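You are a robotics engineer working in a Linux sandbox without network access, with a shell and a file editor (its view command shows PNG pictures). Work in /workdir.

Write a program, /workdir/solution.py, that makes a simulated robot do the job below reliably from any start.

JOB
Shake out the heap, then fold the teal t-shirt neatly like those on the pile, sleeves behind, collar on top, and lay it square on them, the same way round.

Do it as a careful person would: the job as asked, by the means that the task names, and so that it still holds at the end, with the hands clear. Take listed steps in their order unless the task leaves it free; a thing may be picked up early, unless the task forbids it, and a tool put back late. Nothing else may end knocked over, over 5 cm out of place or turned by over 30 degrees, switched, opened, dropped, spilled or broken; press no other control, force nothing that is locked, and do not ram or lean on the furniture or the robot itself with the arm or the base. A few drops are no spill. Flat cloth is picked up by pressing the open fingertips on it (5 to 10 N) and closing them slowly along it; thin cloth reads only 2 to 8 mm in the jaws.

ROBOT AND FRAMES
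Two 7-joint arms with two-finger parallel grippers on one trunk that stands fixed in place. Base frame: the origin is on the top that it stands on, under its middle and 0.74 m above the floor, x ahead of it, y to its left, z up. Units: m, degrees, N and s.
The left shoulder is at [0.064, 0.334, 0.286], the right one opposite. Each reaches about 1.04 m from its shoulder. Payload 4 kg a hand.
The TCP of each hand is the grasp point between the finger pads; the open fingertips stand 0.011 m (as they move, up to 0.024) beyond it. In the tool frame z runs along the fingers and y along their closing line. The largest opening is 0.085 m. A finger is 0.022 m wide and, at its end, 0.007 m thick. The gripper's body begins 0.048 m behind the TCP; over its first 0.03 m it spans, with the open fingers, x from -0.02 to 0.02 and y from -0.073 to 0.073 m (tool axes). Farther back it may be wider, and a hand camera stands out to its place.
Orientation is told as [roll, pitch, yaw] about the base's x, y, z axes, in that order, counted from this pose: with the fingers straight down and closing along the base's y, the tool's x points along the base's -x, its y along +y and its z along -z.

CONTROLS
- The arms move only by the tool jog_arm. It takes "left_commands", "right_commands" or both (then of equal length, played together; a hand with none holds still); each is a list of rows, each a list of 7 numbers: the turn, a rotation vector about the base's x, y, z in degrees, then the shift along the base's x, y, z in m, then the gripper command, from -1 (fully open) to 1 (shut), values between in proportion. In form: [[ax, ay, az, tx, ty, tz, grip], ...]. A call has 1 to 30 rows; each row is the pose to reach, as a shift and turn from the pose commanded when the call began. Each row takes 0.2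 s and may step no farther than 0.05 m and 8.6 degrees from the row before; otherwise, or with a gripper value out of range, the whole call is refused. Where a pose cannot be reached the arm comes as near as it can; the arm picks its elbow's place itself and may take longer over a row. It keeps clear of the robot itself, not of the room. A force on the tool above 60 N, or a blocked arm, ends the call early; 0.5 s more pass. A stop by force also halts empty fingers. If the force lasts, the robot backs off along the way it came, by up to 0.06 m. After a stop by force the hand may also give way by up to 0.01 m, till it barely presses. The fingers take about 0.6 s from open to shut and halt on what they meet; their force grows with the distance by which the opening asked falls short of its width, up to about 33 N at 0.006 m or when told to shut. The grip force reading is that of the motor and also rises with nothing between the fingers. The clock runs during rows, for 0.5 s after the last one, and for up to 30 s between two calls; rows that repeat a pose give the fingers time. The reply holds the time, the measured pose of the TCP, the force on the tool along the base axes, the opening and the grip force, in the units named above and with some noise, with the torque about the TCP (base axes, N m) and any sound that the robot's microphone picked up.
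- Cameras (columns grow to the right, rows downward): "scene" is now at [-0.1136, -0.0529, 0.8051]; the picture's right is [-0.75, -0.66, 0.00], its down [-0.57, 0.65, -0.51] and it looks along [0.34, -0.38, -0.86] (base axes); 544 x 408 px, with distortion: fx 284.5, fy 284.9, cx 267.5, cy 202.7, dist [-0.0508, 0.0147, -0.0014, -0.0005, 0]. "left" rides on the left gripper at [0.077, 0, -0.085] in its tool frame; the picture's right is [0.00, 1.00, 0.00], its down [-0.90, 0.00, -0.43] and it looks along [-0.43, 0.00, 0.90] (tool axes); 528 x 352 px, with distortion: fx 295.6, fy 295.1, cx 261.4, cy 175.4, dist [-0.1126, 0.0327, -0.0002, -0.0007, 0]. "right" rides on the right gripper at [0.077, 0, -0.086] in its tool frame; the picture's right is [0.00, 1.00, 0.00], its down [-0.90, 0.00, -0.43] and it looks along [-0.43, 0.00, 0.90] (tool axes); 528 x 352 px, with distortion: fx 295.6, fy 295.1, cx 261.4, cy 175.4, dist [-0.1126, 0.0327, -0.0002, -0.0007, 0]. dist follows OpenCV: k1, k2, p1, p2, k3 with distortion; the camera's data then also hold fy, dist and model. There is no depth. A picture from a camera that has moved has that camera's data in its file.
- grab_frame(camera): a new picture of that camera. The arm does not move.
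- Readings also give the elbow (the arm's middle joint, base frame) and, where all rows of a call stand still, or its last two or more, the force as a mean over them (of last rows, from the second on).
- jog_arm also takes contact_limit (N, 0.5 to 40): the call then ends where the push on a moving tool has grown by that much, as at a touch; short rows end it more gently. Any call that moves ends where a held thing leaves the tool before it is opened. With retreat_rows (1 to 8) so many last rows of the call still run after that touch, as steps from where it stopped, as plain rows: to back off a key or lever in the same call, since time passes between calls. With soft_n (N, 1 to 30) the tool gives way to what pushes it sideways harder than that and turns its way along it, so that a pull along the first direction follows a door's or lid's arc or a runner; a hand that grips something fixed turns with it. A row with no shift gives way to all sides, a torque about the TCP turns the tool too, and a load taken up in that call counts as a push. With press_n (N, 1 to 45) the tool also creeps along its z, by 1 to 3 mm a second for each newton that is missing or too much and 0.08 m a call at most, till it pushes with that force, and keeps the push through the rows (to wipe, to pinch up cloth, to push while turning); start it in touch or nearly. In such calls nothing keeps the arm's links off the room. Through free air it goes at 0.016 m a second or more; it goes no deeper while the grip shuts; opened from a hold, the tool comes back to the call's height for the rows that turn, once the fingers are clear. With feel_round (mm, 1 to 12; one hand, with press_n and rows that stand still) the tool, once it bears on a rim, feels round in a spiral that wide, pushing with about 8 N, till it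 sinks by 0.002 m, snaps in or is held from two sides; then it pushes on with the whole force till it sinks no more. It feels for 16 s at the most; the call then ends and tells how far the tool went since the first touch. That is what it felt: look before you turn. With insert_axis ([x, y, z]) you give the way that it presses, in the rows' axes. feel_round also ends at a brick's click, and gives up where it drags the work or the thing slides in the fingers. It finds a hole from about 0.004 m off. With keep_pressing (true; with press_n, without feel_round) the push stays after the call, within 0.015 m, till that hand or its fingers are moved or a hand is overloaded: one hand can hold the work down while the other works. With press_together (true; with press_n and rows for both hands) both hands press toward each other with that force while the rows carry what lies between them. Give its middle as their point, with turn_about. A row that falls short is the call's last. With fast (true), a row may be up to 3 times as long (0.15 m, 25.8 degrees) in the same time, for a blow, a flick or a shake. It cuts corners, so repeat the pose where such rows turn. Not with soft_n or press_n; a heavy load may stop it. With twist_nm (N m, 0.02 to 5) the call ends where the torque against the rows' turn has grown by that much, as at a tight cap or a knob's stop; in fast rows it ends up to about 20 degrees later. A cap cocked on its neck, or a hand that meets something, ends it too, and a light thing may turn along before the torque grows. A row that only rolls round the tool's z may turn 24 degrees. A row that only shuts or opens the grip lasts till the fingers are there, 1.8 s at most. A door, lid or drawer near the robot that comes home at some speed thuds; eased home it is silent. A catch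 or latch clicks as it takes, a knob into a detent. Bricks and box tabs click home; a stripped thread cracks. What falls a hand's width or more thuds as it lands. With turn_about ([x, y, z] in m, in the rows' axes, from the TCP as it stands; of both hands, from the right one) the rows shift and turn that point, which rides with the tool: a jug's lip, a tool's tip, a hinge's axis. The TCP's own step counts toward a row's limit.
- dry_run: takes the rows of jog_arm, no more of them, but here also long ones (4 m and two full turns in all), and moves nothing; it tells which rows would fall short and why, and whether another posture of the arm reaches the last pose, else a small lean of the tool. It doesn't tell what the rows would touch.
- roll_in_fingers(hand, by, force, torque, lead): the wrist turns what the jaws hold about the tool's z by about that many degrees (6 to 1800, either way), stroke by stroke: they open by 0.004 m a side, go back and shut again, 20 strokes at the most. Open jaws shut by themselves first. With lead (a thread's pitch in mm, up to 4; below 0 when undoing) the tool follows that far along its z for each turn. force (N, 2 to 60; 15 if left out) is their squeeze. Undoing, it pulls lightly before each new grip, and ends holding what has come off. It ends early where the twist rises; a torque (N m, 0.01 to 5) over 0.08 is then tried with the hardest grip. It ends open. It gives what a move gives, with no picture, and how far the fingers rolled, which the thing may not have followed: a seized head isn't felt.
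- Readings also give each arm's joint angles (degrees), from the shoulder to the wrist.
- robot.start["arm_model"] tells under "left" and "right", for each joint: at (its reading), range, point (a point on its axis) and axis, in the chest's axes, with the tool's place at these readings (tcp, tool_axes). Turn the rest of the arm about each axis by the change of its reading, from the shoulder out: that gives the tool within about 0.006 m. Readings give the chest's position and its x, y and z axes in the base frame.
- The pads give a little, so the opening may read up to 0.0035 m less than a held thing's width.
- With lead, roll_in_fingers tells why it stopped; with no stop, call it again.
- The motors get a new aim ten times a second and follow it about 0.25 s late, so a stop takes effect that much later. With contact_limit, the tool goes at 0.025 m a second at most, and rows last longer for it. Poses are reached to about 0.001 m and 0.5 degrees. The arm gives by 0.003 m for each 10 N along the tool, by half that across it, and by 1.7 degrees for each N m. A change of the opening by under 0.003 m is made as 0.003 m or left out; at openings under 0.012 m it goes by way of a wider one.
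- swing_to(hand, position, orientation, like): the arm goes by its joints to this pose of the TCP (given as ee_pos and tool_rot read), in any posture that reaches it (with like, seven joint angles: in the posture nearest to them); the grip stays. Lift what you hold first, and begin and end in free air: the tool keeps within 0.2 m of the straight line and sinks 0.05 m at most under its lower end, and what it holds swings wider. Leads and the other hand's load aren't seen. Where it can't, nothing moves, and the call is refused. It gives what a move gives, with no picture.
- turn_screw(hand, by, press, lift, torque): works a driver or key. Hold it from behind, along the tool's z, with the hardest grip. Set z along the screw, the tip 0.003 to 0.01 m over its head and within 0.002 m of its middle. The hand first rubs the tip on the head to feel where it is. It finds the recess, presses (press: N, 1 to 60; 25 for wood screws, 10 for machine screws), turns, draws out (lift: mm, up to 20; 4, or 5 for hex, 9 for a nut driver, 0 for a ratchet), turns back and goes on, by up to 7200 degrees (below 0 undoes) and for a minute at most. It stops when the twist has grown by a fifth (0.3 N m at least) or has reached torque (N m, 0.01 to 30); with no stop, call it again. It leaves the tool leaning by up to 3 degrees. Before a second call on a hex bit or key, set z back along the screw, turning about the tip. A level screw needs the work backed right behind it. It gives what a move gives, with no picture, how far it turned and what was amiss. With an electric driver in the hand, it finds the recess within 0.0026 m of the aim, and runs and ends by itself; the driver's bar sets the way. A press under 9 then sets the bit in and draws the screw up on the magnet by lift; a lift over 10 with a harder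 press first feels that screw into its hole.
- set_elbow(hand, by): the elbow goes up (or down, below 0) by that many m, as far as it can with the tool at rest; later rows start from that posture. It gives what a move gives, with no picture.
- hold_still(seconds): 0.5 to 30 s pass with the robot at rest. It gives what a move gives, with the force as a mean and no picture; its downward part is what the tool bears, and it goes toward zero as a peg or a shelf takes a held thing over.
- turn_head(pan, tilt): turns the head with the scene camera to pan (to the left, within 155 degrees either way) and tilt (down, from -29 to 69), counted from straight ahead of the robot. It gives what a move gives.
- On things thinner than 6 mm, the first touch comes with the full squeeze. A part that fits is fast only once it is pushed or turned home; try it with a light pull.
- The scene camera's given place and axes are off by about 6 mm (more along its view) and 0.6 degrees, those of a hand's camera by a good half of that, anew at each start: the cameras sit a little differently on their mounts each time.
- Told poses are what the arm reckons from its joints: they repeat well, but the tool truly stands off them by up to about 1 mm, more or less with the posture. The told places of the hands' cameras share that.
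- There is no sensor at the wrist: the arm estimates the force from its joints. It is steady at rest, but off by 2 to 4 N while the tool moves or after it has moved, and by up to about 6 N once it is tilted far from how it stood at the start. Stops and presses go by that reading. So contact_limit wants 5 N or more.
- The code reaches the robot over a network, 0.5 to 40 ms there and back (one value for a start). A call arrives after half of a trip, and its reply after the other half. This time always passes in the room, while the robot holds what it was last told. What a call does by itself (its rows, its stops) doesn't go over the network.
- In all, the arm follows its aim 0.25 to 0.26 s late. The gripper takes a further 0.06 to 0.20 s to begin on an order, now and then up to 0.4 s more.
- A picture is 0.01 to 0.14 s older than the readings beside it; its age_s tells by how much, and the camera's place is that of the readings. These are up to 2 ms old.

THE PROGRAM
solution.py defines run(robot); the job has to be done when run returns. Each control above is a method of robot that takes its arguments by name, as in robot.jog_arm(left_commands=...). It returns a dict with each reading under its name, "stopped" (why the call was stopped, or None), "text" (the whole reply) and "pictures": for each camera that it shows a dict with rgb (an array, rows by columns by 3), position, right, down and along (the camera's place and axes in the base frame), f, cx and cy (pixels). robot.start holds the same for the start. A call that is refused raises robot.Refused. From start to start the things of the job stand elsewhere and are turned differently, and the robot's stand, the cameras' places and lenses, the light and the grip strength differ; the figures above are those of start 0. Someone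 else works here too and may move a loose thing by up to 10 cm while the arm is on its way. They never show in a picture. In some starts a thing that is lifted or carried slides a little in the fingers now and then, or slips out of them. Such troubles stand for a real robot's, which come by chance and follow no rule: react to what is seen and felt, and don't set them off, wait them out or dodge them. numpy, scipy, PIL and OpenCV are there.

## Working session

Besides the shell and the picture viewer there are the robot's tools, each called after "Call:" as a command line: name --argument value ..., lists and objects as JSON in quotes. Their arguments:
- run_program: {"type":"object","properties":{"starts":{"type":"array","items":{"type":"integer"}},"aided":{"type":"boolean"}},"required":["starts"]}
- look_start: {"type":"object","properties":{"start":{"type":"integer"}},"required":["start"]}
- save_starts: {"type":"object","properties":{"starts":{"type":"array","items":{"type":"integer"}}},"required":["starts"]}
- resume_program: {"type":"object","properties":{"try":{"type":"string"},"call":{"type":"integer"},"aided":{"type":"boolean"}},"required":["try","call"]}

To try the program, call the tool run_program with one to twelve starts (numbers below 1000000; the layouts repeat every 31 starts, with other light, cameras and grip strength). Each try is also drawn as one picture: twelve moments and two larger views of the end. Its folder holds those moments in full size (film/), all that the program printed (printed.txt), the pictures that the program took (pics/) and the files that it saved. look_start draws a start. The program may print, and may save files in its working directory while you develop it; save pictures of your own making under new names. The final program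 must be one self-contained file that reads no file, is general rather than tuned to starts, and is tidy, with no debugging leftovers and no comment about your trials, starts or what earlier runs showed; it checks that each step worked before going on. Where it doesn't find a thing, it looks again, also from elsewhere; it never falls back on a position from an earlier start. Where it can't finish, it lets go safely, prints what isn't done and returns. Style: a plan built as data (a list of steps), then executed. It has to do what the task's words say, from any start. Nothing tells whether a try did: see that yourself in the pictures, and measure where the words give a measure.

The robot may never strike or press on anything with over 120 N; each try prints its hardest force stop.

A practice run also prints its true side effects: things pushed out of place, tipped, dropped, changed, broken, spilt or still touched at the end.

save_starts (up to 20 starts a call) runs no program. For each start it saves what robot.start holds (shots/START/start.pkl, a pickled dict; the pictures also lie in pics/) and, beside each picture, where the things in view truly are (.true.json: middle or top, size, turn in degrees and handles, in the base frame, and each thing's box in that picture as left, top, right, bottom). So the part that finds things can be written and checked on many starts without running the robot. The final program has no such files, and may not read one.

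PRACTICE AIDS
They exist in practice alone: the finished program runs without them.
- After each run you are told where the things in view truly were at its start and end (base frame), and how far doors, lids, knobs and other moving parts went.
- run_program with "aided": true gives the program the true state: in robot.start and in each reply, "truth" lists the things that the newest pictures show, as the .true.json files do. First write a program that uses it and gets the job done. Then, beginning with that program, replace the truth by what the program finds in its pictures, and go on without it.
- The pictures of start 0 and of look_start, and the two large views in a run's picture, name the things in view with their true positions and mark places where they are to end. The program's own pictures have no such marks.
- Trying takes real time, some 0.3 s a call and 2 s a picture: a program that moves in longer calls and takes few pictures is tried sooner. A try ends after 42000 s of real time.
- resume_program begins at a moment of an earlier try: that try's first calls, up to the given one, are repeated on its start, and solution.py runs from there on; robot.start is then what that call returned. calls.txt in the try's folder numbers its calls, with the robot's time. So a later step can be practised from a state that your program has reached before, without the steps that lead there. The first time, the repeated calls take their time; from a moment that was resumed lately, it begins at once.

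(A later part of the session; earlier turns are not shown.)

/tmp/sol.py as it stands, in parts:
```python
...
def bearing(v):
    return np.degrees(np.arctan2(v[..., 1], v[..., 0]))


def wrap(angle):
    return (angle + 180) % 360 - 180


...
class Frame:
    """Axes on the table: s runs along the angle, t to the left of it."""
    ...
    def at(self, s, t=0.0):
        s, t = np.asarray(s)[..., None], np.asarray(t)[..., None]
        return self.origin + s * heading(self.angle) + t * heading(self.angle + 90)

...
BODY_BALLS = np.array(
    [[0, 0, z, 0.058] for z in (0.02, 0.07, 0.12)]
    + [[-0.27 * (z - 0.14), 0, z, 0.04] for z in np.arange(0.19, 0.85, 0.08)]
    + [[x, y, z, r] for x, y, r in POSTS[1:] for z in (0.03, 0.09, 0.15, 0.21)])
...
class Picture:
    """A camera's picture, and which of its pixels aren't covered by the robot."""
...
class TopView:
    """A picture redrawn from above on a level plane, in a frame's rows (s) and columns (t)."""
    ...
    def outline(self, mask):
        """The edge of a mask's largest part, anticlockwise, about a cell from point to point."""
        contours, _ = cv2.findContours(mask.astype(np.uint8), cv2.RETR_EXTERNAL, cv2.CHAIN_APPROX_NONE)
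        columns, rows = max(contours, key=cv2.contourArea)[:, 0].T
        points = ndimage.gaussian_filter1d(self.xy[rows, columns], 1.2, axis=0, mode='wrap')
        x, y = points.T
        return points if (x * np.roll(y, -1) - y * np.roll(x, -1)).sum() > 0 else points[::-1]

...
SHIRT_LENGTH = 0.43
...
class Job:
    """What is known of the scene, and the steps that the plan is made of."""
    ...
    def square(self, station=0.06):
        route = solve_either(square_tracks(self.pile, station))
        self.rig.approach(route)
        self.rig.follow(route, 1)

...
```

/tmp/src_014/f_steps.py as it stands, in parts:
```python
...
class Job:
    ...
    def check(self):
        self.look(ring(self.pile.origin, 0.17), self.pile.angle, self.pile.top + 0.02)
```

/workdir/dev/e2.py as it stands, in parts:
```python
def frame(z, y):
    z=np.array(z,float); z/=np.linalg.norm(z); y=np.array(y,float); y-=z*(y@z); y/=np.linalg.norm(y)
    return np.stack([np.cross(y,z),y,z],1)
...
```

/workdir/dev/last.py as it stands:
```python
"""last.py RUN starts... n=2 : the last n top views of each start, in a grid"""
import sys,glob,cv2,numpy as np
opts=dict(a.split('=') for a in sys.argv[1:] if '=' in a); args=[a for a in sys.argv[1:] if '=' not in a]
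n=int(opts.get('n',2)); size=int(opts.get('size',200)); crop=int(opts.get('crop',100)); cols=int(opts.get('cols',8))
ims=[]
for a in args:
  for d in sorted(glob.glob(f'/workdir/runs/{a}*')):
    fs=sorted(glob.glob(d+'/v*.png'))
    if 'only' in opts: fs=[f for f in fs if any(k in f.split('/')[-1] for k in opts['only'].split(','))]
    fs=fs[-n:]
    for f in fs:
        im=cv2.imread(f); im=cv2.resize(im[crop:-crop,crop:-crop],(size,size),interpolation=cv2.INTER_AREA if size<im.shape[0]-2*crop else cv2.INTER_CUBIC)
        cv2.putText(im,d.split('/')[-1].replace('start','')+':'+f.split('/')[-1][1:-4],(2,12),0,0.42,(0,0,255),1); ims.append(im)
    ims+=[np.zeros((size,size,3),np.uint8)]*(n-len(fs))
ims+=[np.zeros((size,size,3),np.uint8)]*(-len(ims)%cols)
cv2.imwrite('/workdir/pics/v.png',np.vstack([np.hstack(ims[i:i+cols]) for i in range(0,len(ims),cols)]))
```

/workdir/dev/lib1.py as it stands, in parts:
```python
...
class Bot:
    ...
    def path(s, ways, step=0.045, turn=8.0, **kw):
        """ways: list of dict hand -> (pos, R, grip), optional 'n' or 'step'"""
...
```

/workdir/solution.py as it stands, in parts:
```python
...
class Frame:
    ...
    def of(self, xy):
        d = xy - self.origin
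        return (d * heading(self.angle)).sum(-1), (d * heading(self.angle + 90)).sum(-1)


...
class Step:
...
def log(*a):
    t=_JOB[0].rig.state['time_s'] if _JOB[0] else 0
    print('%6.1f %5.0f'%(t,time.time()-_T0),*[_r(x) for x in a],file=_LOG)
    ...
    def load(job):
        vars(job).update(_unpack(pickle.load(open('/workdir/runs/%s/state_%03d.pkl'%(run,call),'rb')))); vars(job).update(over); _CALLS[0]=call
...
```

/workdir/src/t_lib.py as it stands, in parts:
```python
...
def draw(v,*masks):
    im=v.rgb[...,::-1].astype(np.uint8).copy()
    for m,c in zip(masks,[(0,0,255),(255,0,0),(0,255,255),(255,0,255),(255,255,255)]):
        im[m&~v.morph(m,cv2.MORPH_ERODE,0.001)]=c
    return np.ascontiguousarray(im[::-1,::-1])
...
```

View /workdir/pics/v.png

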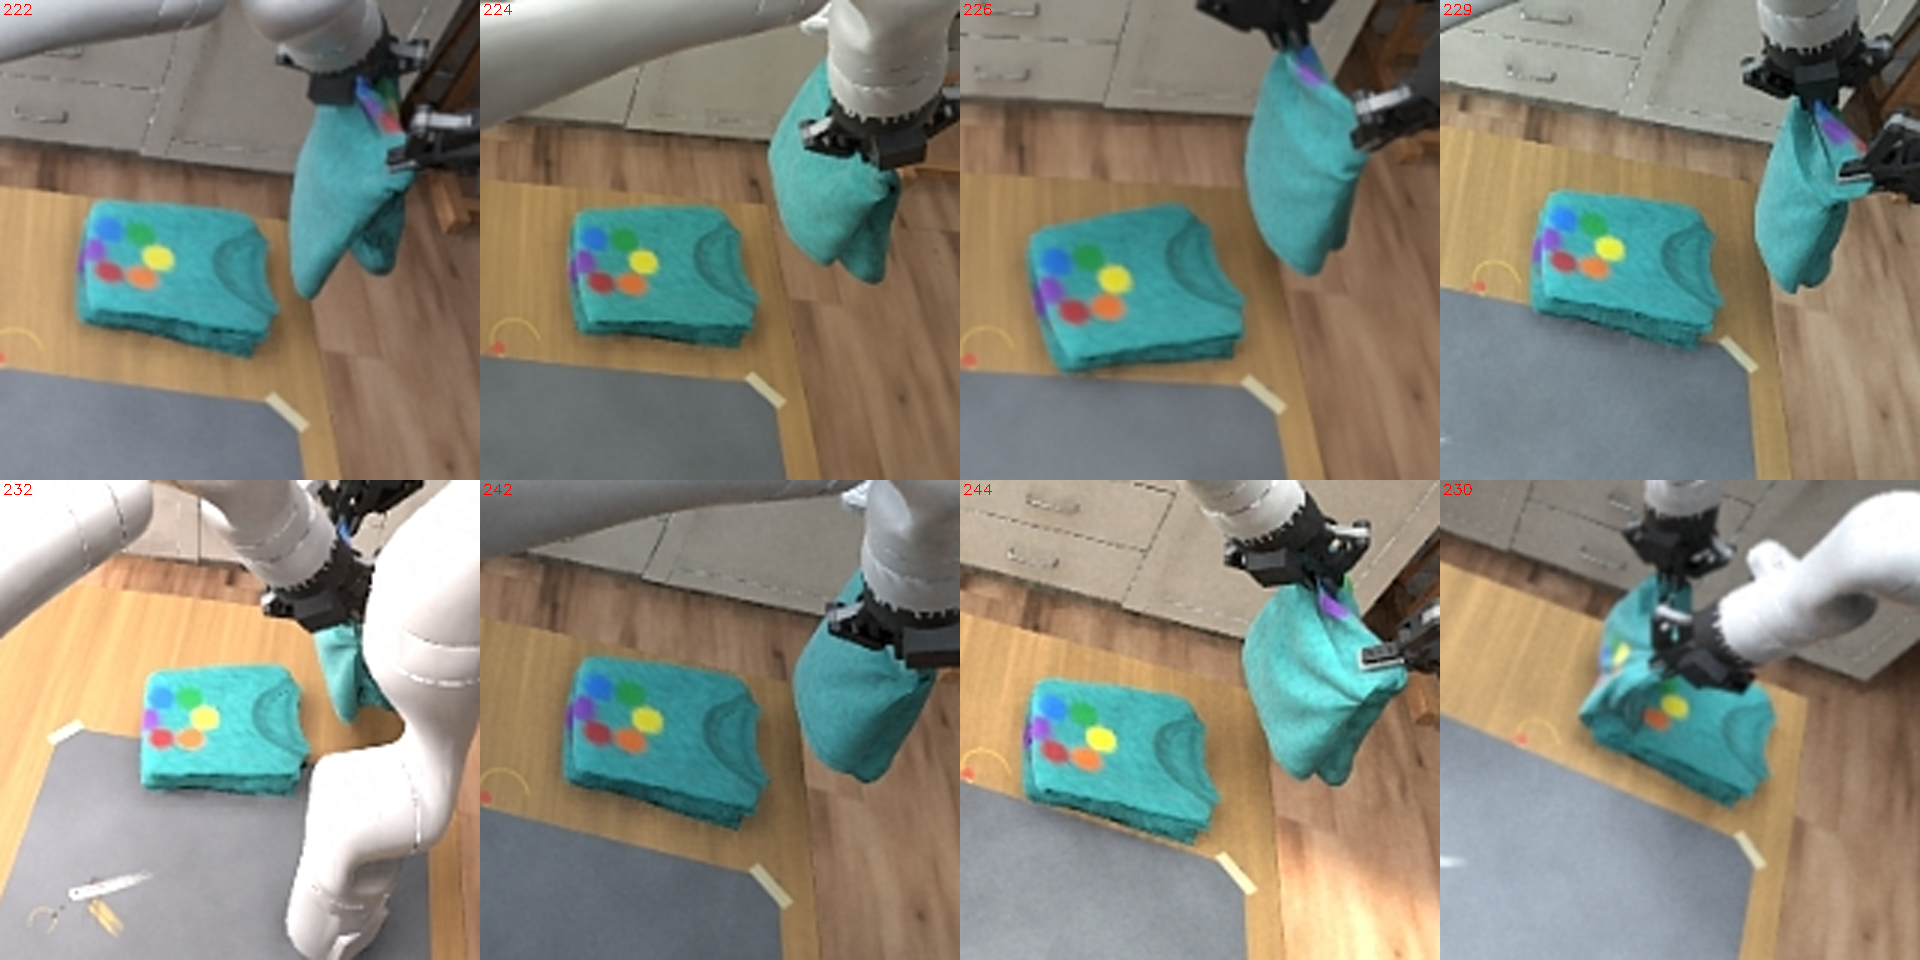

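```bash
cd /workdir/src; cat t_lib.py; cat > /tmp/leans.py <<'E'
import sys,glob,re,pickle,os
os.chdir('/tmp')
src=open('/workdir/runs/023_start222/solution.py').read()
for st in (222,224,226,229,232,242,244):
    G={'__name__':'x'}
    import types; m=types.ModuleType('x'); sys.modules['x']=m; exec(src,m.__dict__); G=m.__dict__
    G['variant'](st%31)
    T=open(f'/workdir/runs/023_start{st}/log.txt').read(); c=int(re.findall(r'STEP stack after call (\d+)',T)[0])
    S=G['_unpack'](pickle.load(open(f'/workdir/runs/023_start{st}/state_{c:03d}.pkl','rb')))
    import numpy as np
    r=G['solve_either'](G['carry_tracks'](S['folded'],S['pile']),S['pile']); F=G['Frame']
    print(st,'cost %.1f'%r.cost,'turn',round(float(G['wrap'](S['pile'].angle-S['folded'].angle))))
    for h,p in r.poses.items():
        out=[]
        for i,f in ((1,S['folded']),(-8,S['pile']),(-7,S['pile']),(-6,S['pile']),(-4,S['pile'])):
            out.append((*np.round(F(np.zeros(2),f.angle).of(p[i,4:])).astype(int).tolist(),int(round((p[i,3]-f.angle)%180-90))))
        print('   ',h[0],'t=%+.2f'%S['pile'].of(p[-4,:2])[1],'(lean s,t,skew) pinch/hang/touch/mid/end',out)
E
python3 /tmp/leans.py
cat > /workdir/dev/strip.py <<'E'
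"""strip.py RUN.. : neck and edges in the flat frame through the side folds"""
import sys,glob,re,json,pickle,numpy as np
for a in sys.argv[1:]:
  for d in sorted(glob.glob(f'/workdir/runs/{a}*')):
    T=open(d+'/log.txt').read()
    m=re.search(r'STEP left side after call (\d+)',T)
    if not m or 'STEP trim' not in T: continue
    S=pickle.load(open(d+'/state_%03d.pkl'%int(m[1]),'rb'))
    if S['on_pile']: continue
    o,an=S['flat'][2]['origin'],np.radians(S['flat'][2]['angle']); t=np.array([-np.sin(an),np.cos(an)])
    pre,post=T[:m.start()],T[m.start():].split('STEP trim')[0]
    necks=[re.findall(r'neck (\[.*?\])',pre)[-1]]+re.findall(r'neck (\[.*?\])',post) if 'neck' in pre else []
    outs=re.findall(r'outline s \S+ \S+ (.*)',post)
    print(d[-12:],'neck t',[int(1000*(np.array(json.loads(n))[:2]-o)@t) for n in necks],'first',[x.split('/')[1] for x in outs[0].split()][1::2],outs[-1])
E
python3 /workdir/dev/strip.py 021 022 023
```

```text
import sys,time,pickle,glob,json; sys.path.insert(0,'/workdir/dev')
from common import truth,loadpic,load
exec(''.join(open('/workdir/src/'+f).read() for f in ('a_head.py','b_arm.py','c_robot.py','d_vision.py','e_routes.py','f_steps.py','g_plan.py')))
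def pic(path):
    return Picture(loadpic(path),BODY_BALLS[:,:3],BODY_BALLS[:,3],'scene' not in path)
def true_pile(s):
    p=[t for t in truth(s%31) if 'folded' in t['name'] and t['centre'][2]>0.02][0]
    return Box(np.array(p['centre'][:2]),p['yaw']+90,0.229,0.189,0.042)
def draw(v,*masks):
    im=v.rgb[...,::-1].astype(np.uint8).copy()
    for m,c in zip(masks,[(0,0,255),(255,0,0),(0,255,255),(255,0,255),(255,255,255)]):
        im[m&~v.morph(m,cv2.MORPH_ERODE,0.001)]=c
    return np.ascontiguousarray(im[::-1,::-1])
from mont import mont
222 cost 19.6 turn -125
    l t=+0.06 (lean s,t,skew) pinch/hang/touch/mid/end [(5, 17, -15), (-35, -35, -15), (-35, -35, -15), (-31, -25, -15), (-34, -11, -15)]
    r t=-0.07 (lean s,t,skew) pinch/hang/touch/mid/end [(0, -18, 0), (18, -30, 0), (18, -30, 0), (12, -30, 0), (2, -30, 0)]
224 cost 13.7 turn 63
    r t=+0.07 (lean s,t,skew) pinch/hang/touch/mid/end [(0, 30, 0), (11, 0, 0), (8, 8, 0), (10, 16, 0), (1, 16, 0)]
    l t=-0.07 (lean s,t,skew) pinch/hang/touch/mid/end [(0, 0, 0), (-30, -17, 0), (-30, -17, 0), (-22, -16, 0), (-31, -16, 0)]
226 cost 22.9 turn -131
    l t=+0.06 (lean s,t,skew) pinch/hang/touch/mid/end [(0, 0, -30), (-35, 0, -30), (-35, 0, -30), (-25, 11, -30), (-18, 11, -30)]
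    r t=-0.07 (lean s,t,skew) pinch/hang/touch/mid/end [(0, -30, 0), (0, -22, 0), (0, -22, 0), (-6, -22, 0), (-15, -22, 0)]
229 cost 19.5 turn -117
    l t=+0.05 (lean s,t,skew) pinch/hang/touch/mid/end [(0, 18, 0), (-30, -17, 0), (-30, -17, 0), (-28, 0, 0), (-26, 0, 0)]
    r t=-0.06 (lean s,t,skew) pinch/hang/touch/mid/end [(-6, -23, -15), (25, -25, -15), (25, -25, -15), (19, -25, -15), (10, -25, -15)]
232 cost 12.5 turn 60
    r t=+0.06 (lean s,t,skew) pinch/hang/touch/mid/end [(0, 12, 0), (11, 0, 0), (11, 0, 0), (5, 0, 0), (-4, 0, 0)]
    l t=-0.07 (lean s,t,skew) pinch/hang/touch/mid/end [(0, -18, 0), (-30, -18, 0), (-30, -18, 0), (-23, -30, 0), (-32, -30, 0)]
242 cost 13.4 turn 64
    r t=+0.07 (lean s,t,skew) pinch/hang/touch/mid/end [(0, 30, 0), (8, 8, 0), (8, 8, 0), (22, 16, 0), (31, 16, 0)]
    l t=-0.07 (lean s,t,skew) pinch/hang/touch/mid/end [(0, 0, 0), (-30, -18, 0), (-30, -18, 0), (-10, -16, 0), (-1, -16, 0)]
244 cost 20.7 turn -114
    l t=+0.05 (lean s,t,skew) pinch/hang/touch/mid/end [(5, 17, -15), (-48, -13, -15), (-34, -9, -15), (-25, -11, -15), (-26, 3, -15)]
    r t=-0.06 (lean s,t,skew) pinch/hang/touch/mid/end [(0, -24, 0), (30, -18, 0), (30, -18, 0), (12, -30, 0), (3, -30, 0)]
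021_start160 neck t [3, 6, 7] first ['83', '75', '77', '81'] 0.03:-74/73 0.06:-81/93 0.12:-77/77 0.18:-86/77 0.24:-89/77 0.30:-89/75 0.36:-89/75 0.40:-89/79
021_start162 neck t [0, 4, 5] first ['89', '83', '87', '91'] 0.03:-75/92 0.06:-76/92 0.12:-77/89 0.18:-77/85 0.24:-77/81 0.30:-75/87 0.36:-73/91 0.40:-71/93
021_start163 neck t [3, 6, 7] first ['96', '96', '94', '100'] 0.03:-60/61 0.06:-67/96 0.12:-73/101 0.18:-77/97 0.24:-77/95 0.30:-75/93 0.36:-71/99 0.40:-71/100
021_start164 neck t [-3, -2, -2] first ['68', '62', '72', '73'] 0.03:-86/64 0.06:-96/76 0.12:-90/76 0.18:-94/70 0.24:-96/76 0.30:-98/80 0.36:-98/80 0.40:-98/82
021_start165 neck t [1, 5, 5, 5] first ['91', '80', '86', '88'] 0.03:-74/86 0.06:-82/93 0.12:-79/88 0.18:-78/83 0.24:-78/82 0.30:-80/88 0.36:-78/88 0.40:-76/90
021_start167 neck t [0, 4, 4] first ['85', '82', '87', '93'] 0.03:-92/80 0.06:-95/79 0.12:-99/79 0.18:-101/78 0.24:-103/79 0.30:-101/84 0.36:-99/89 0.40:-97/90
022_start186 neck t [5, 9, 46] first ['92', '92', '92', '94'] 0.03:-34/112 0.06:-38/128 0.12:-46/118 0.18:-54/110 0.24:-63/104 0.30:-68/98 0.36:-72/94 0.40:-74/94
022_start191 neck t [14, 16, 15] first ['79', '75', '73', '79'] 0.03:-88/82 0.06:-96/90 0.12:-92/92 0.18:-92/88 0.24:-94/84 0.30:-96/86 0.36:-96/90 0.40:-96/92
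022_start199 neck t [2, 4, 4] first ['83', '67', '73', '73'] 0.03:-102/74 0.06:-106/85 0.12:-104/74 0.18:-112/68 0.24:-114/74 0.30:-112/74 0.36:-110/76 0.40:-106/74
022_start200 neck t [4, 6, 17] first ['92', '98', '96', '96'] 0.03:-62/93 0.06:-67/114 0.12:-69/109 0.18:-73/105 0.24:-75/99 0.30:-83/95 0.36:-83/91 0.40:-83/92
022_start203 neck t [-2, 0, -1] first ['85', '81', '87', '87'] 0.03:-93/74 0.06:-97/76 0.12:-99/69 0.18:-99/75 0.24:-99/77 0.30:-97/81 0.36:-95/81 0.40:-93/81
022_start206 neck t [11, 12, 12] first ['71', '83', '82', '79'] 0.03:-82/68 0.06:-97/76 0.12:-92/79 0.18:-88/84 0.24:-90/84 0.30:-92/82 0.36:-94/80 0.40:-92/80
022_start209 neck t [0, 0, -1] first ['84', '77', '81', '85'] 0.03:-82/82 0.06:-90/91 0.12:-88/85 0.18:-90/82 0.24:-90/84 0.30:-92/87 0.36:-92/90 0.40:-92/90
022_start210 neck t [0, 0, -2] first ['77', '81', '87', '87'] 0.03:-94/61 0.06:-102/64 0.12:-102/62 0.18:-100/70 0.24:-98/74 0.30:-96/76 0.36:-96/78 0.40:-94/78
022_start214 neck t [0, 2, 36] first ['84', '84', '88', '90'] 0.03:-43/114 0.06:-49/113 0.12:-53/107 0.18:-61/101 0.24:-69/95 0.30:-75/91 0.36:-81/89 0.40:-83/87
022_start216 neck t [4, 8, 8] first ['86', '81', '85', '85'] 0.03:-84/84 0.06:-85/85 0.12:-85/83 0.18:-87/81 0.24:-89/85 0.30:-91/85 0.36:-89/87 0.40:-85/85
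023_start222 neck t [1, 3, 3] first ['88', '72', '82', '86'] 0.03:-78/80 0.06:-90/96 0.12:-86/89 0.18:-88/77 0.24:-89/84 0.30:-88/86 0.36:-86/90 0.40:-86/90
023_start224 neck t [15, 16, 15] first ['67', '77', '79', '77'] 0.03:-78/74 0.06:-79/74 0.12:-78/80 0.18:-78/82 0.24:-80/82 0.30:-82/85 0.36:-84/84 0.40:-82/82
023_start225 neck t [-1, -19, -18] first ['49', '57', '67', '75'] 0.03:-74/48 0.06:-78/50 0.12:-80/65 0.18:-82/60 0.24:-81/62 0.30:-82/67 0.36:-80/72 0.40:-81/75
023_start226 neck t [0, 3, 5] first ['60', '56', '59', '68'] 0.03:-66/76 0.06:-66/81 0.12:-64/80 0.18:-68/78 0.24:-76/76 0.30:-78/78 0.36:-80/82 0.40:-80/84
023_start229 neck t [3, 6, 7] first ['81', '75', '79', '77'] 0.03:-70/76 0.06:-72/80 0.12:-70/78 0.18:-72/76 0.24:-76/76 0.30:-77/76 0.36:-82/74 0.40:-86/72
023_start230 neck t [1, 2, 7] first ['93', '89', '93', '91'] 0.03:-67/85 0.06:-67/115 0.12:-71/106 0.18:-71/97 0.24:-71/97 0.30:-73/95 0.36:-75/93 0.40:-75/93
023_start231 neck t [8, 9, 8] first ['61', '70', '74', '82'] 0.03:-68/64 0.06:-68/64 0.12:-66/72 0.18:-66/74 0.24:-70/76 0.30:-78/77 0.36:-90/80 0.40:-96/82
023_start232 neck t [20, 21, 21] first ['69', '73', '77', '81'] 0.03:-77/70 0.06:-77/71 0.12:-77/73 0.18:-76/75 0.24:-74/77 0.30:-73/79 0.36:-71/83 0.40:-69/83
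023_start234 neck t [-6, -19, -18] first ['66', '66', '74', '80'] 0.03:-102/75 0.06:-105/75 0.12:-109/71 0.18:-129/71 0.24:-113/71 0.30:-109/77 0.36:-107/81 0.40:-104/83
023_start240 neck t [-2, 0, -1] first ['75', '70', '76', '70'] 0.03:-86/80 0.06:-99/86 0.12:-97/74 0.18:-98/78 0.24:-102/82 0.30:-102/85 0.36:-100/86 0.40:-98/82
023_start242 neck t [12, 19, 18] first ['65', '66', '71', '80'] 0.03:-58/65 0.06:-61/67 0.12:-63/74 0.18:-65/67 0.24:-67/69 0.30:-74/73 0.36:-81/78 0.40:-83/81
023_start244 neck t [11, 16, 16] first ['77', '79', '77', '83'] 0.03:-73/95 0.06:-75/103 0.12:-77/101 0.18:-81/99 0.24:-83/93 0.30:-85/91 0.36:-85/91 0.40:-87/95
```

```bash
cd /workdir/src
cat > t_state.py <<'E'
"""helpers to load saved job states with the present source"""
import re,os
from t_lib import *
import dataclasses,t_lib
def _unpack(x):
    if isinstance(x,tuple) and x and isinstance(x[0],str) and x[0]=='DC':
        c=getattr(t_lib,x[1]); names={f.name for f in dataclasses.fields(c)}; return c(**{k:_unpack(v) for k,v in x[2].items() if k in names})
    if isinstance(x,tuple) and x and isinstance(x[0],str) and x[0]=='TV':
        p=Picture(x[1],BODY_BALLS[:1,:3],[0],False); p.clear=x[2].astype(np.float32); return TopView(p,_unpack(x[3]),x[4],x[5],x[6])
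    if isinstance(x,dict): return {k:_unpack(v) for k,v in x.items()}
    if isinstance(x,list): return [_unpack(v) for v in x]
    return x
def state(run,step,n=0):
    d=glob.glob(f'/workdir/runs/{run}')[0]; T=open(d+'/log.txt').read(); ms=list(re.finditer(r'STEP %s after call (\d+)'%step,T))
    if not ms: return None
    m=ms[n]; job=Job.__new__(Job); vars(job).update(_unpack(pickle.load(open(d+'/state_%03d.pkl'%int(m[1]),'rb'))))
    necks=re.findall(r'neck (\[.*?\])',T[:m.start()]); job.true_neck=np.array(json.loads(necks[-1])) if necks else None
    return job
def px(v,xy): return tuple(int(round((v.ticks[-1]-c)/v.cell)) for c in v.frame.of(xy)[::-1])
def grid(ims,cols):
    ims=ims+[np.zeros_like(ims[0])]*(-len(ims)%cols); cv2.imwrite('/workdir/pics/v.png',np.vstack([np.hstack(ims[i:i+cols]) for i in range(0,len(ims),cols)]))
E
cat > /tmp/a.py <<'E'
import sys; sys.path.insert(0,'/workdir/src')
from t_state import *
ims=[]
for r in '023*224 023*232 023*242 023*244 022*191 022*206 023*222 023*226 022*186 022*214 023*225 023*234'.split():
    j=state(r,'left side'); v=TopView(j.view.picture,Frame(j.flat.at(0.21),j.flat.angle+180),half=0.26,cell=0.0013); im=draw(v)
    cv2.line(im,px(v,j.flat.at(0.0)),px(v,j.flat.at(0.44)),(0,0,255)); cv2.circle(im,px(v,j.true_neck[:2]),3,(255,0,255),-1); cv2.putText(im,r,(2,12),0,0.45,(0,0,255)); ims.append(im)
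grid(ims,4)
E
python3 /tmp/a.py
```

```text
(no output)
```

View /workdir/pics/v.png

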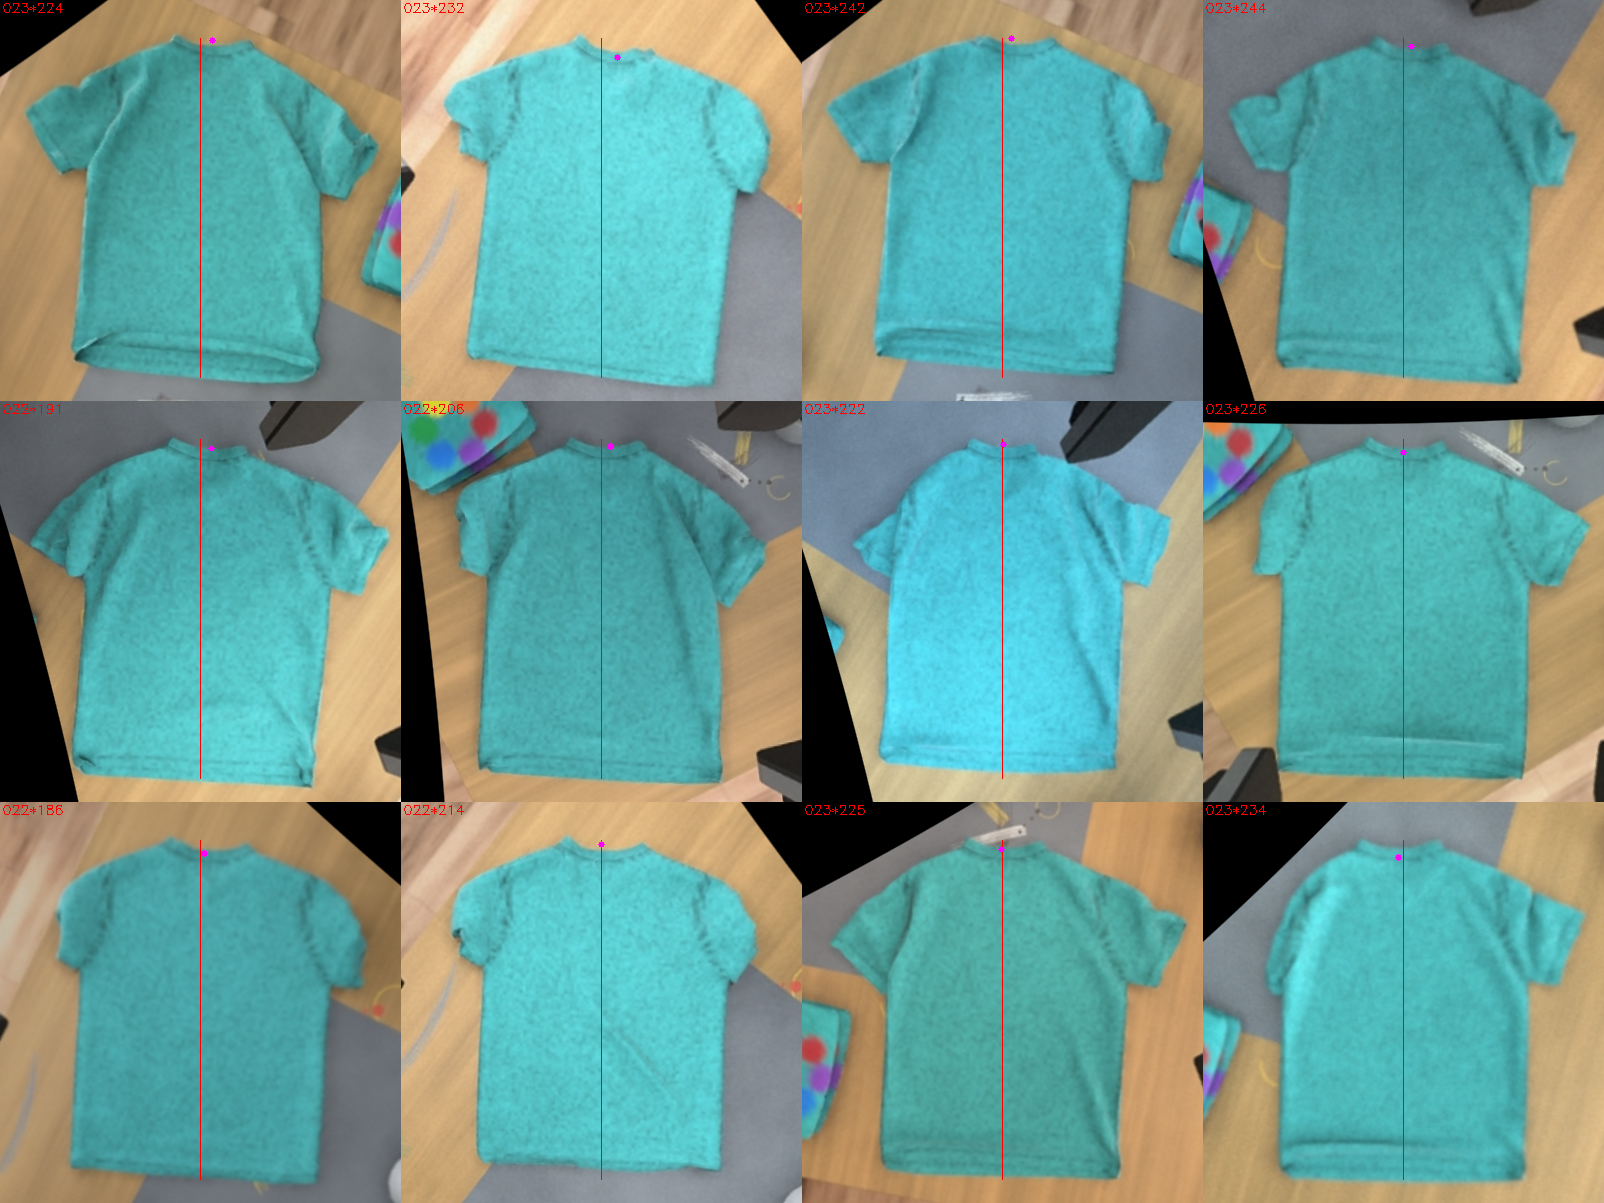

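```bash
cd /workdir/src; cat v9.py v10.py | head -40; cat > /tmp/a.py <<'E'
import sys; sys.path.insert(0,'/workdir/src')
from t_state import *
from scipy.spatial import cKDTree
def mirror_axis(outline, flat, hem=None):
    tree=cKDTree(outline)
    flat=Frame(flat.at(flat.of(outline)[0].min()),flat.angle)
    for step in (0.008,0.002):
        s,t=flat.of(outline)
        body=outline[(np.abs(t)<0.12)|((s>0.22)&(hem is None))][::3]
        if hem is not None: body=outline[(np.abs(t)<0.12)&(s<0.1)][::2]
        a,b=(v.ravel() for v in np.meshgrid(*[step*np.arange(-6,7)]*2))
        necks=flat.at(0.0,a); hems=flat.at(SHIRT_LENGTH,b)
        axes=Frame(necks[:,None],bearing(hems-necks)[:,None])
        s,t=axes.of(body)
        mis=np.minimum(tree.query(axes.at(s,-t),distance_upper_bound=0.015)[0],0.015).mean(-1)
        if hem is not None: mis+=W*axes.of(hem)[1][:,0]**2
        i=mis.argmin(); flat=Frame(necks[i],axes.angle[i,0])
    return flat,mis.min()
for d in sorted(glob.glob('/workdir/runs/02[0123]*')):
    r=d.split('/')[-1]
    try: j=state(r,'left side'); j0=state(r,'measure')
    except Exception as e: continue
    if j is None or j.true_neck is None: continue
    t0=time.time(); out=[]
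    for W in ((0.3,1.5,10) if j.on_pile else (0,)):
        f,m=mirror_axis(j.outline,j0.flat,j.laid.origin if j.on_pile else None)
        out.append('new %3.0f turn %4.1f mis %.1f'%(1000*f.of(j.true_neck[:2])[1],wrap(f.angle-j0.flat.angle),1000*m))
    print(r,j.on_pile,'lay %3.0f old %3.0f'%(1000*j0.flat.of(j.true_neck[:2])[1],1000*j.flat.of(j.true_neck[:2])[1]),*out,'%.2fs'%(time.time()-t0))
E
python3 /tmp/a.py
```

```text
_IN=dict(carry_at=0.052,carry_gap=0.055,carry_lean=-25,carry_z=0.043,carry_open=0.055,carry_glide=0.025,carry_sweep=0.0,carry_over=0.04)
_LONG=dict(half_beyond=0.04,carry_at=0.065,carry_gap=0.06)
_V={5:{},
    7:dict(_IN,**_LONG),
    8:_IN,
    9:dict(_IN,carry_lean=0,carry_open=0.07,carry_glide=0.03,carry_z=0.04),
    10:dict(half_beyond=0.004,carry_at=0.03,carry_gap=0.055,carry_lean=-25,carry_open=0.05,carry_glide=0.022,carry_sweep=0.0),
    12:dict(_IN,**_LONG,carry_open=0.03,carry_glide=0.0,carry_sweep=0.035,carry_z=0.05),
    1:{},
    2:dict(pile_rise=0.05,side_slide=0.0),
    4:dict(pile_at=0.11,pile_crease=-0.02),
    6:dict(tuck_to=0.018),
    18:dict(pile_at=0.15,pile_rise=0.09,pile_pull=0.028),
    21:dict(pile_at=0.125,tuck_to=0.018,side_slide=0.0,pile_crease=-0.02)}
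def variant(s):
    d=_V.get(s,{})
    for k,x in d.items(): setattr(Tune,k,x)
    log('variant',s,d)
MOST_SETBACKS=1
_REV=dict(carry_bite=0.054,carry_gap=0.04,carry_lean=0,carry_way=((0.04,1),(0.35,0.86),(0.72,0.55),(0.97,0.22),(0.86,0)),carry_z=0.042,carry_glide=0.045,carry_open=0.055,carry_sweep=0.0,carry_free='pinch',carry_press=4,push_cost=200)
_S=dict(carry_lean=-35,carry_z=0.036,carry_open=0.045,carry_glide=0.02,carry_sweep=0.04,carry_ahead=-0.003)
_V={10:_REV,23:_S,24:_S}
def variant(s):
    d=_V.get(s,{})
    for k,x in d.items(): setattr(Tune,k,x)
    log('variant',s,d)
MOST_SETBACKS=4; _FORCE[0]=1; _CAP[0]=520; _END[0]='left side'
020_start124 False lay  -1 old   4 new  -2 turn  2.4 mis 2.3 0.02s
020_start125 True lay -10 old  16 new   1 turn -2.7 mis 1.8 new   0 turn -2.4 mis 2.6 new   2 turn -0.3 mis 6.1 0.02s
020_start126 True lay  -5 old  21 new   3 turn -1.9 mis 1.0 new   3 turn -1.6 mis 1.5 new   3 turn -1.1 mis 3.9 0.02s
020_start128 True lay  -3 old  21 new   6 turn -1.6 mis 4.5 new  19 turn  1.6 mis 4.9 new  21 turn  2.7 mis 5.5 0.02s
020_start129 False lay -18 old  -0 new -12 turn  0.3 mis 2.6 0.02s
020_start130 True lay   1 old  14 new  -3 turn -3.7 mis 1.1 new  -3 turn -3.7 mis 1.6 new  51 turn  8.0 mis 3.5 0.02s
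020_start137 False lay -25 old   3 new -11 turn  2.7 mis 3.7 0.02s
020_start140 True lay -54 old -22 new -55 turn -1.6 mis 4.3 new -57 turn -1.6 mis 4.2 new -50 turn  0.0 mis 4.5 0.02s
020_start142 True lay  -7 old  17 new   1 turn -1.9 mis 1.1 new   1 turn -1.9 mis 1.6 new   5 turn -0.3 mis 4.4 0.02s
020_start143 False lay -13 old  15 new -15 turn -1.1 mis 3.2 0.02s
020_start145 True lay  -1 old  17 new   2 turn -3.2 mis 1.6 new   1 turn -2.9 mis 2.3 new   7 turn -0.5 mis 4.9 0.02s
020_start150 True lay  -8 old   1 new  -2 turn  0.3 mis 2.5 new  -2 turn  0.5 mis 2.5 new  -2 turn  0.5 mis 2.6 0.03s
021_start156 True lay   5 old  18 new   1 turn -3.7 mis 1.0 new   1 turn -3.5 mis 1.5 new   3 turn -2.4 mis 4.1 0.02s
021_start157 True lay  -7 old  24 new   4 turn -2.4 mis 1.3 new   4 turn -2.4 mis 2.1 new   5 turn -0.5 mis 6.2 0.02s
021_start159 True lay -13 old  10 new   1 turn -0.3 mis 1.5 new   1 turn -0.3 mis 1.8 new   1 turn  0.3 mis 3.2 0.02s
021_start160 False lay -12 old   3 new -12 turn -0.8 mis 2.9 0.02s
021_start161 True lay -18 old   5 new  -2 turn  0.3 mis 0.8 new  -2 turn  0.5 mis 1.0 new  -2 turn  0.8 mis 2.2 0.02s
021_start162 False lay -28 old   1 new -14 turn  1.9 mis 3.0 0.02s
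021_start163 False lay -16 old   3 new  -5 turn  4.5 mis 3.4 0.02s
021_start164 False lay  -6 old  -4 new  -6 turn  2.1 mis 2.2 0.02s
021_start165 False lay -20 old   2 new  -9 turn  1.3 mis 2.6 0.02s
021_start167 False lay -13 old   1 new  -9 turn  0.3 mis 2.5 0.02s
021_start173 True lay   6 old  15 new  -4 turn -4.5 mis 1.2 new  -4 turn -4.5 mis 1.6 new  62 turn  8.2 mis 3.6 0.02s
021_start176 True lay  -5 old   4 new  -2 turn -1.3 mis 1.4 new  -2 turn -1.1 mis 1.5 new  -2 turn -0.8 mis 2.1 0.02s
022_start186 False lay  -6 old   6 new -10 turn -0.3 mis 2.7 0.02s
022_start191 False lay -28 old  14 new  -4 turn  0.0 mis 4.1 0.02s
022_start196 True lay  25 old  14 new  -3 turn -7.9 mis 2.8 new  42 turn  4.8 mis 2.8 new  40 turn  3.5 mis 3.3 0.02s
022_start197 True lay  -1 old   4 new  -2 turn -1.6 mis 2.0 new  -2 turn -1.6 mis 2.1 new  -2 turn -1.1 mis 2.6 0.02s
022_start199 False lay -26 old   2 new -20 turn  0.0 mis 3.2 0.02s
022_start200 False lay -12 old   5 new   4 turn  8.7 mis 3.4 0.02s
022_start203 False lay -12 old  -2 new  -4 turn  0.8 mis 1.9 0.02s
022_start206 False lay -23 old  12 new   3 turn  2.1 mis 3.7 0.02s
022_start209 False lay   7 old  -0 new  -6 turn  1.1 mis 2.1 0.03s
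022_start210 False lay -15 old   1 new   6 turn  4.3 mis 1.6 0.03s
022_start214 False lay  -3 old  -0 new -11 turn  2.1 mis 3.1 0.02s
022_start216 False lay -17 old   5 new -11 turn  1.1 mis 4.0 0.03s
023_start222 False lay -21 old   2 new  -9 turn  0.3 mis 2.7 0.03s
023_start224 False lay  13 old  16 new  -5 turn -4.0 mis 3.3 0.03s
023_start225 False lay  -8 old  -2 new -11 turn  0.8 mis 2.8 0.03s
023_start226 False lay -21 old   0 new  -6 turn  3.2 mis 2.2 0.03s
023_start229 False lay -10 old   3 new -14 turn -1.1 mis 2.1 0.03s
023_start230 False lay -17 old   2 new  -6 turn  3.7 mis 3.2 0.03s
023_start231 False lay -24 old   8 new  -5 turn  2.9 mis 3.0 0.03s
023_start232 False lay -22 old  20 new -17 turn -2.1 mis 3.0 0.03s
023_start234 False lay -11 old  -6 new  -9 turn -0.3 mis 1.9 0.03s
023_start240 False lay -14 old  -3 new  -4 turn  0.8 mis 1.8 0.03s
023_start242 False lay   7 old  12 new -17 turn -5.0 mis 2.1 0.03s
023_start244 False lay -22 old  11 new -12 turn -0.3 mis 3.7 0.03s
```

```bash
cd /workdir; python3 dev/carry.py 020_start128 021_start15 021_start161 021_start17 022_start196 022_start197; python3 dev/last.py 021_start156 021_start159 021_start161 021_start173 n=4 only=measure,rightside,leftside,check size=240 crop=80 cols=8; cp pics/v.png /tmp/a.png; python3 - <<'E'
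import cv2,glob,numpy as np
ims=[]
for s in (196,197):
    fs=sorted(glob.glob(f'/workdir/runs/022_start{s}/v*.png'))
    for k in ('measure','leftside','rightside','check'):
        f=[f for f in fs if k in f][0]; ims.append(cv2.resize(cv2.imread(f)[80:-80,80:-80],(240,240)))
cv2.imwrite('/workdir/pics/v.png',np.vstack([cv2.imread('/tmp/a.png'),np.hstack(ims)]))
E
```

```text
== 020_start128
  after  hem [[82, -1], [74, -26]] neck [106, 29] corners [[108, -82], [121, 79], [-82, 87], [-77, -113]] top 0.039 0.27
   RESULT 0.023, 0.013, 0.014, 6.0, 0.175
== 021_start156
  after  hem [[60, -3], [27, -15]] neck [109, 25] corners [[104, 88], [-103, 89], [-103, -85], [116, -70]] top 0.041 0.26
   RESULT 0.002, 0.018, 0.016, 4.0, 0.137
== 021_start157
  after  hem [[64, 1], [47, -13]] neck [104, 37] corners [[92, -86], [95, 88], [-105, 91], [-90, -93]] top 0.043 0.27
   RESULT 0.007, -0.004, 0.025, 8.0, 0.193
== 021_start159
  after  hem [[66, 1], [57, -9]] neck [98, 9] corners [[105, -66], [97, 69], [-109, 78], [-100, -93]] top 0.044 0.25
   RESULT 0.002, 0.004, 0.010, 5.0, 0.131
== 021_start161
  after  hem [[68, 11], [59, -18]] neck [111, 10] corners [[106, -79], [104, 75], [-105, 84], [-92, -89]] top 0.044 0.25
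   RESULT 0.007, 0.015, 0.013, 4.0, 0.160
== 021_start173
  after  hem [[68, 9], [51, -11]] neck [103, -2] corners [[105, 53], [-101, 79], [-107, -85], [101, -87]] top 0.054 0.26
   RESULT 0.019, 0.008, -0.009, -6.0, 0.226
== 021_start176
  after  hem [[56, 128], [57, -5]] neck [102, -6] corners [[100, -92], [55, 138], [-104, 98], [-103, -101]] top 0.046 0.32
   RESULT 0.039, 0.008, 5.204e-18, 3.0, 0.226
== 022_start196
  after  hem [[26, -15], [8, -7]] neck [106, 12] corners [[110, -66], [81, 74], [-86, 65], [-80, -95]] top 0.055 0.22
   RESULT 0.011, 0.009, 0.003, 7.0, 0.225
== 022_start197
  after  hem [[68, 19], [60, -15]] neck [86, -2] corners [[117, -72], [106, 69], [-99, 84], [-85, -89]] top 0.047 0.25
   RESULT 0.014, 0.023, 0.013, 6.0, 0.189
```

View /workdir/pics/v.png

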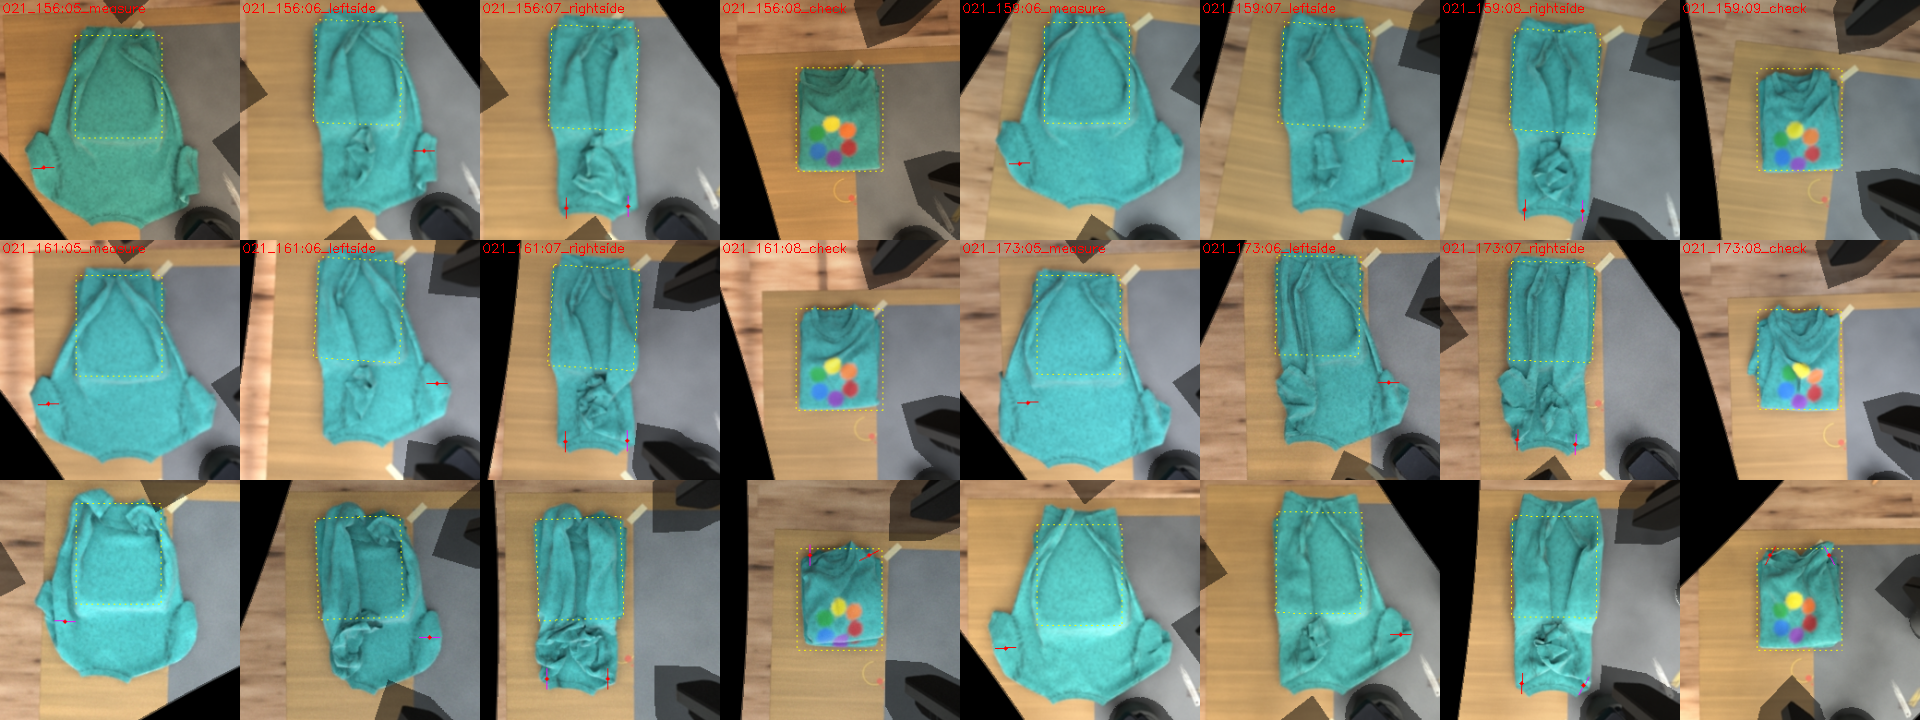

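```bash
cd /workdir; grep -h "half_" src/v[4-9].py | head -20; python3 - <<'E'
import cv2,glob,numpy as np
rows=[[],[]]
for s in ('021_start156','021_start157','021_start159','021_start161','022_start196','022_start197'):
    f=sorted(glob.glob(f'/workdir/runs/{s}/v*check.png'))[0]; rows[0].append(cv2.resize(cv2.imread(f)[135:-135,135:-135],(320,320),interpolation=cv2.INTER_CUBIC))
    f=sorted(glob.glob(f'/workdir/runs/{s}/close*.png')); rows[1].append(cv2.resize(cv2.imread(f[0])[90:330,144:384][::-1,::-1],(320,320),interpolation=cv2.INTER_CUBIC) if f else np.zeros((320,320,3),np.uint8))
cv2.imwrite('/workdir/pics/v.png',np.vstack([np.hstack(r) for r in rows]))
E
```

```text
    v=_V.get(s,_V[5]); d=dict(_S[v[0]],**_P[v[1]],lay_lean=v[2],half_rise=v[3],half_lean=v[4],carry_two=bool(v[5]),carry_tilt=v[6])
_V={5:dict(half_inset=0.012),
    8:dict(half_inset=0.012,carry_apart=0.14,carry_gap=0.045),
    13:dict(half_inset=0.004,half_gap=0.036,carry_inset=-0.005,carry_gap=0.045),
    17:dict(half_inset=0.004,half_t=0.076,half_rise=0.12,carry_apart=0.15,carry_gap=0.045,carry_inset=0.0),
    27:dict(half_inset=0.02,half_rise=0.12,half_wider=0.005,carry_lean=20,carry_gap=0.075,carry_inset=0.0),
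    20:dict(half_inset=0.012,half_wider=0.005,half_sweep=0.02,carry_apart=0.13,carry_gap=0.06,carry_lean=20),
    0:dict(half_inset=0.012,half_t=0.076,carry_lean=55),
    14:dict(half_inset=0.012,half_lean=15,carry_z=0.05,carry_inset=0.015),
    1:dict(half_inset=0.012),26:dict(half_inset=0.012),16:dict(half_inset=0.02),21:dict(half_inset=0.004)}
    13:dict(carry_inset=0.025,carry_gap=0.08,half_at=0.235,side_slide=1.0),
_LONG=dict(half_beyond=0.04,carry_at=0.065,carry_gap=0.06)
    10:dict(half_beyond=0.004,carry_at=0.03,carry_gap=0.055,carry_lean=-25,carry_open=0.05,carry_glide=0.022,carry_sweep=0.0),
```

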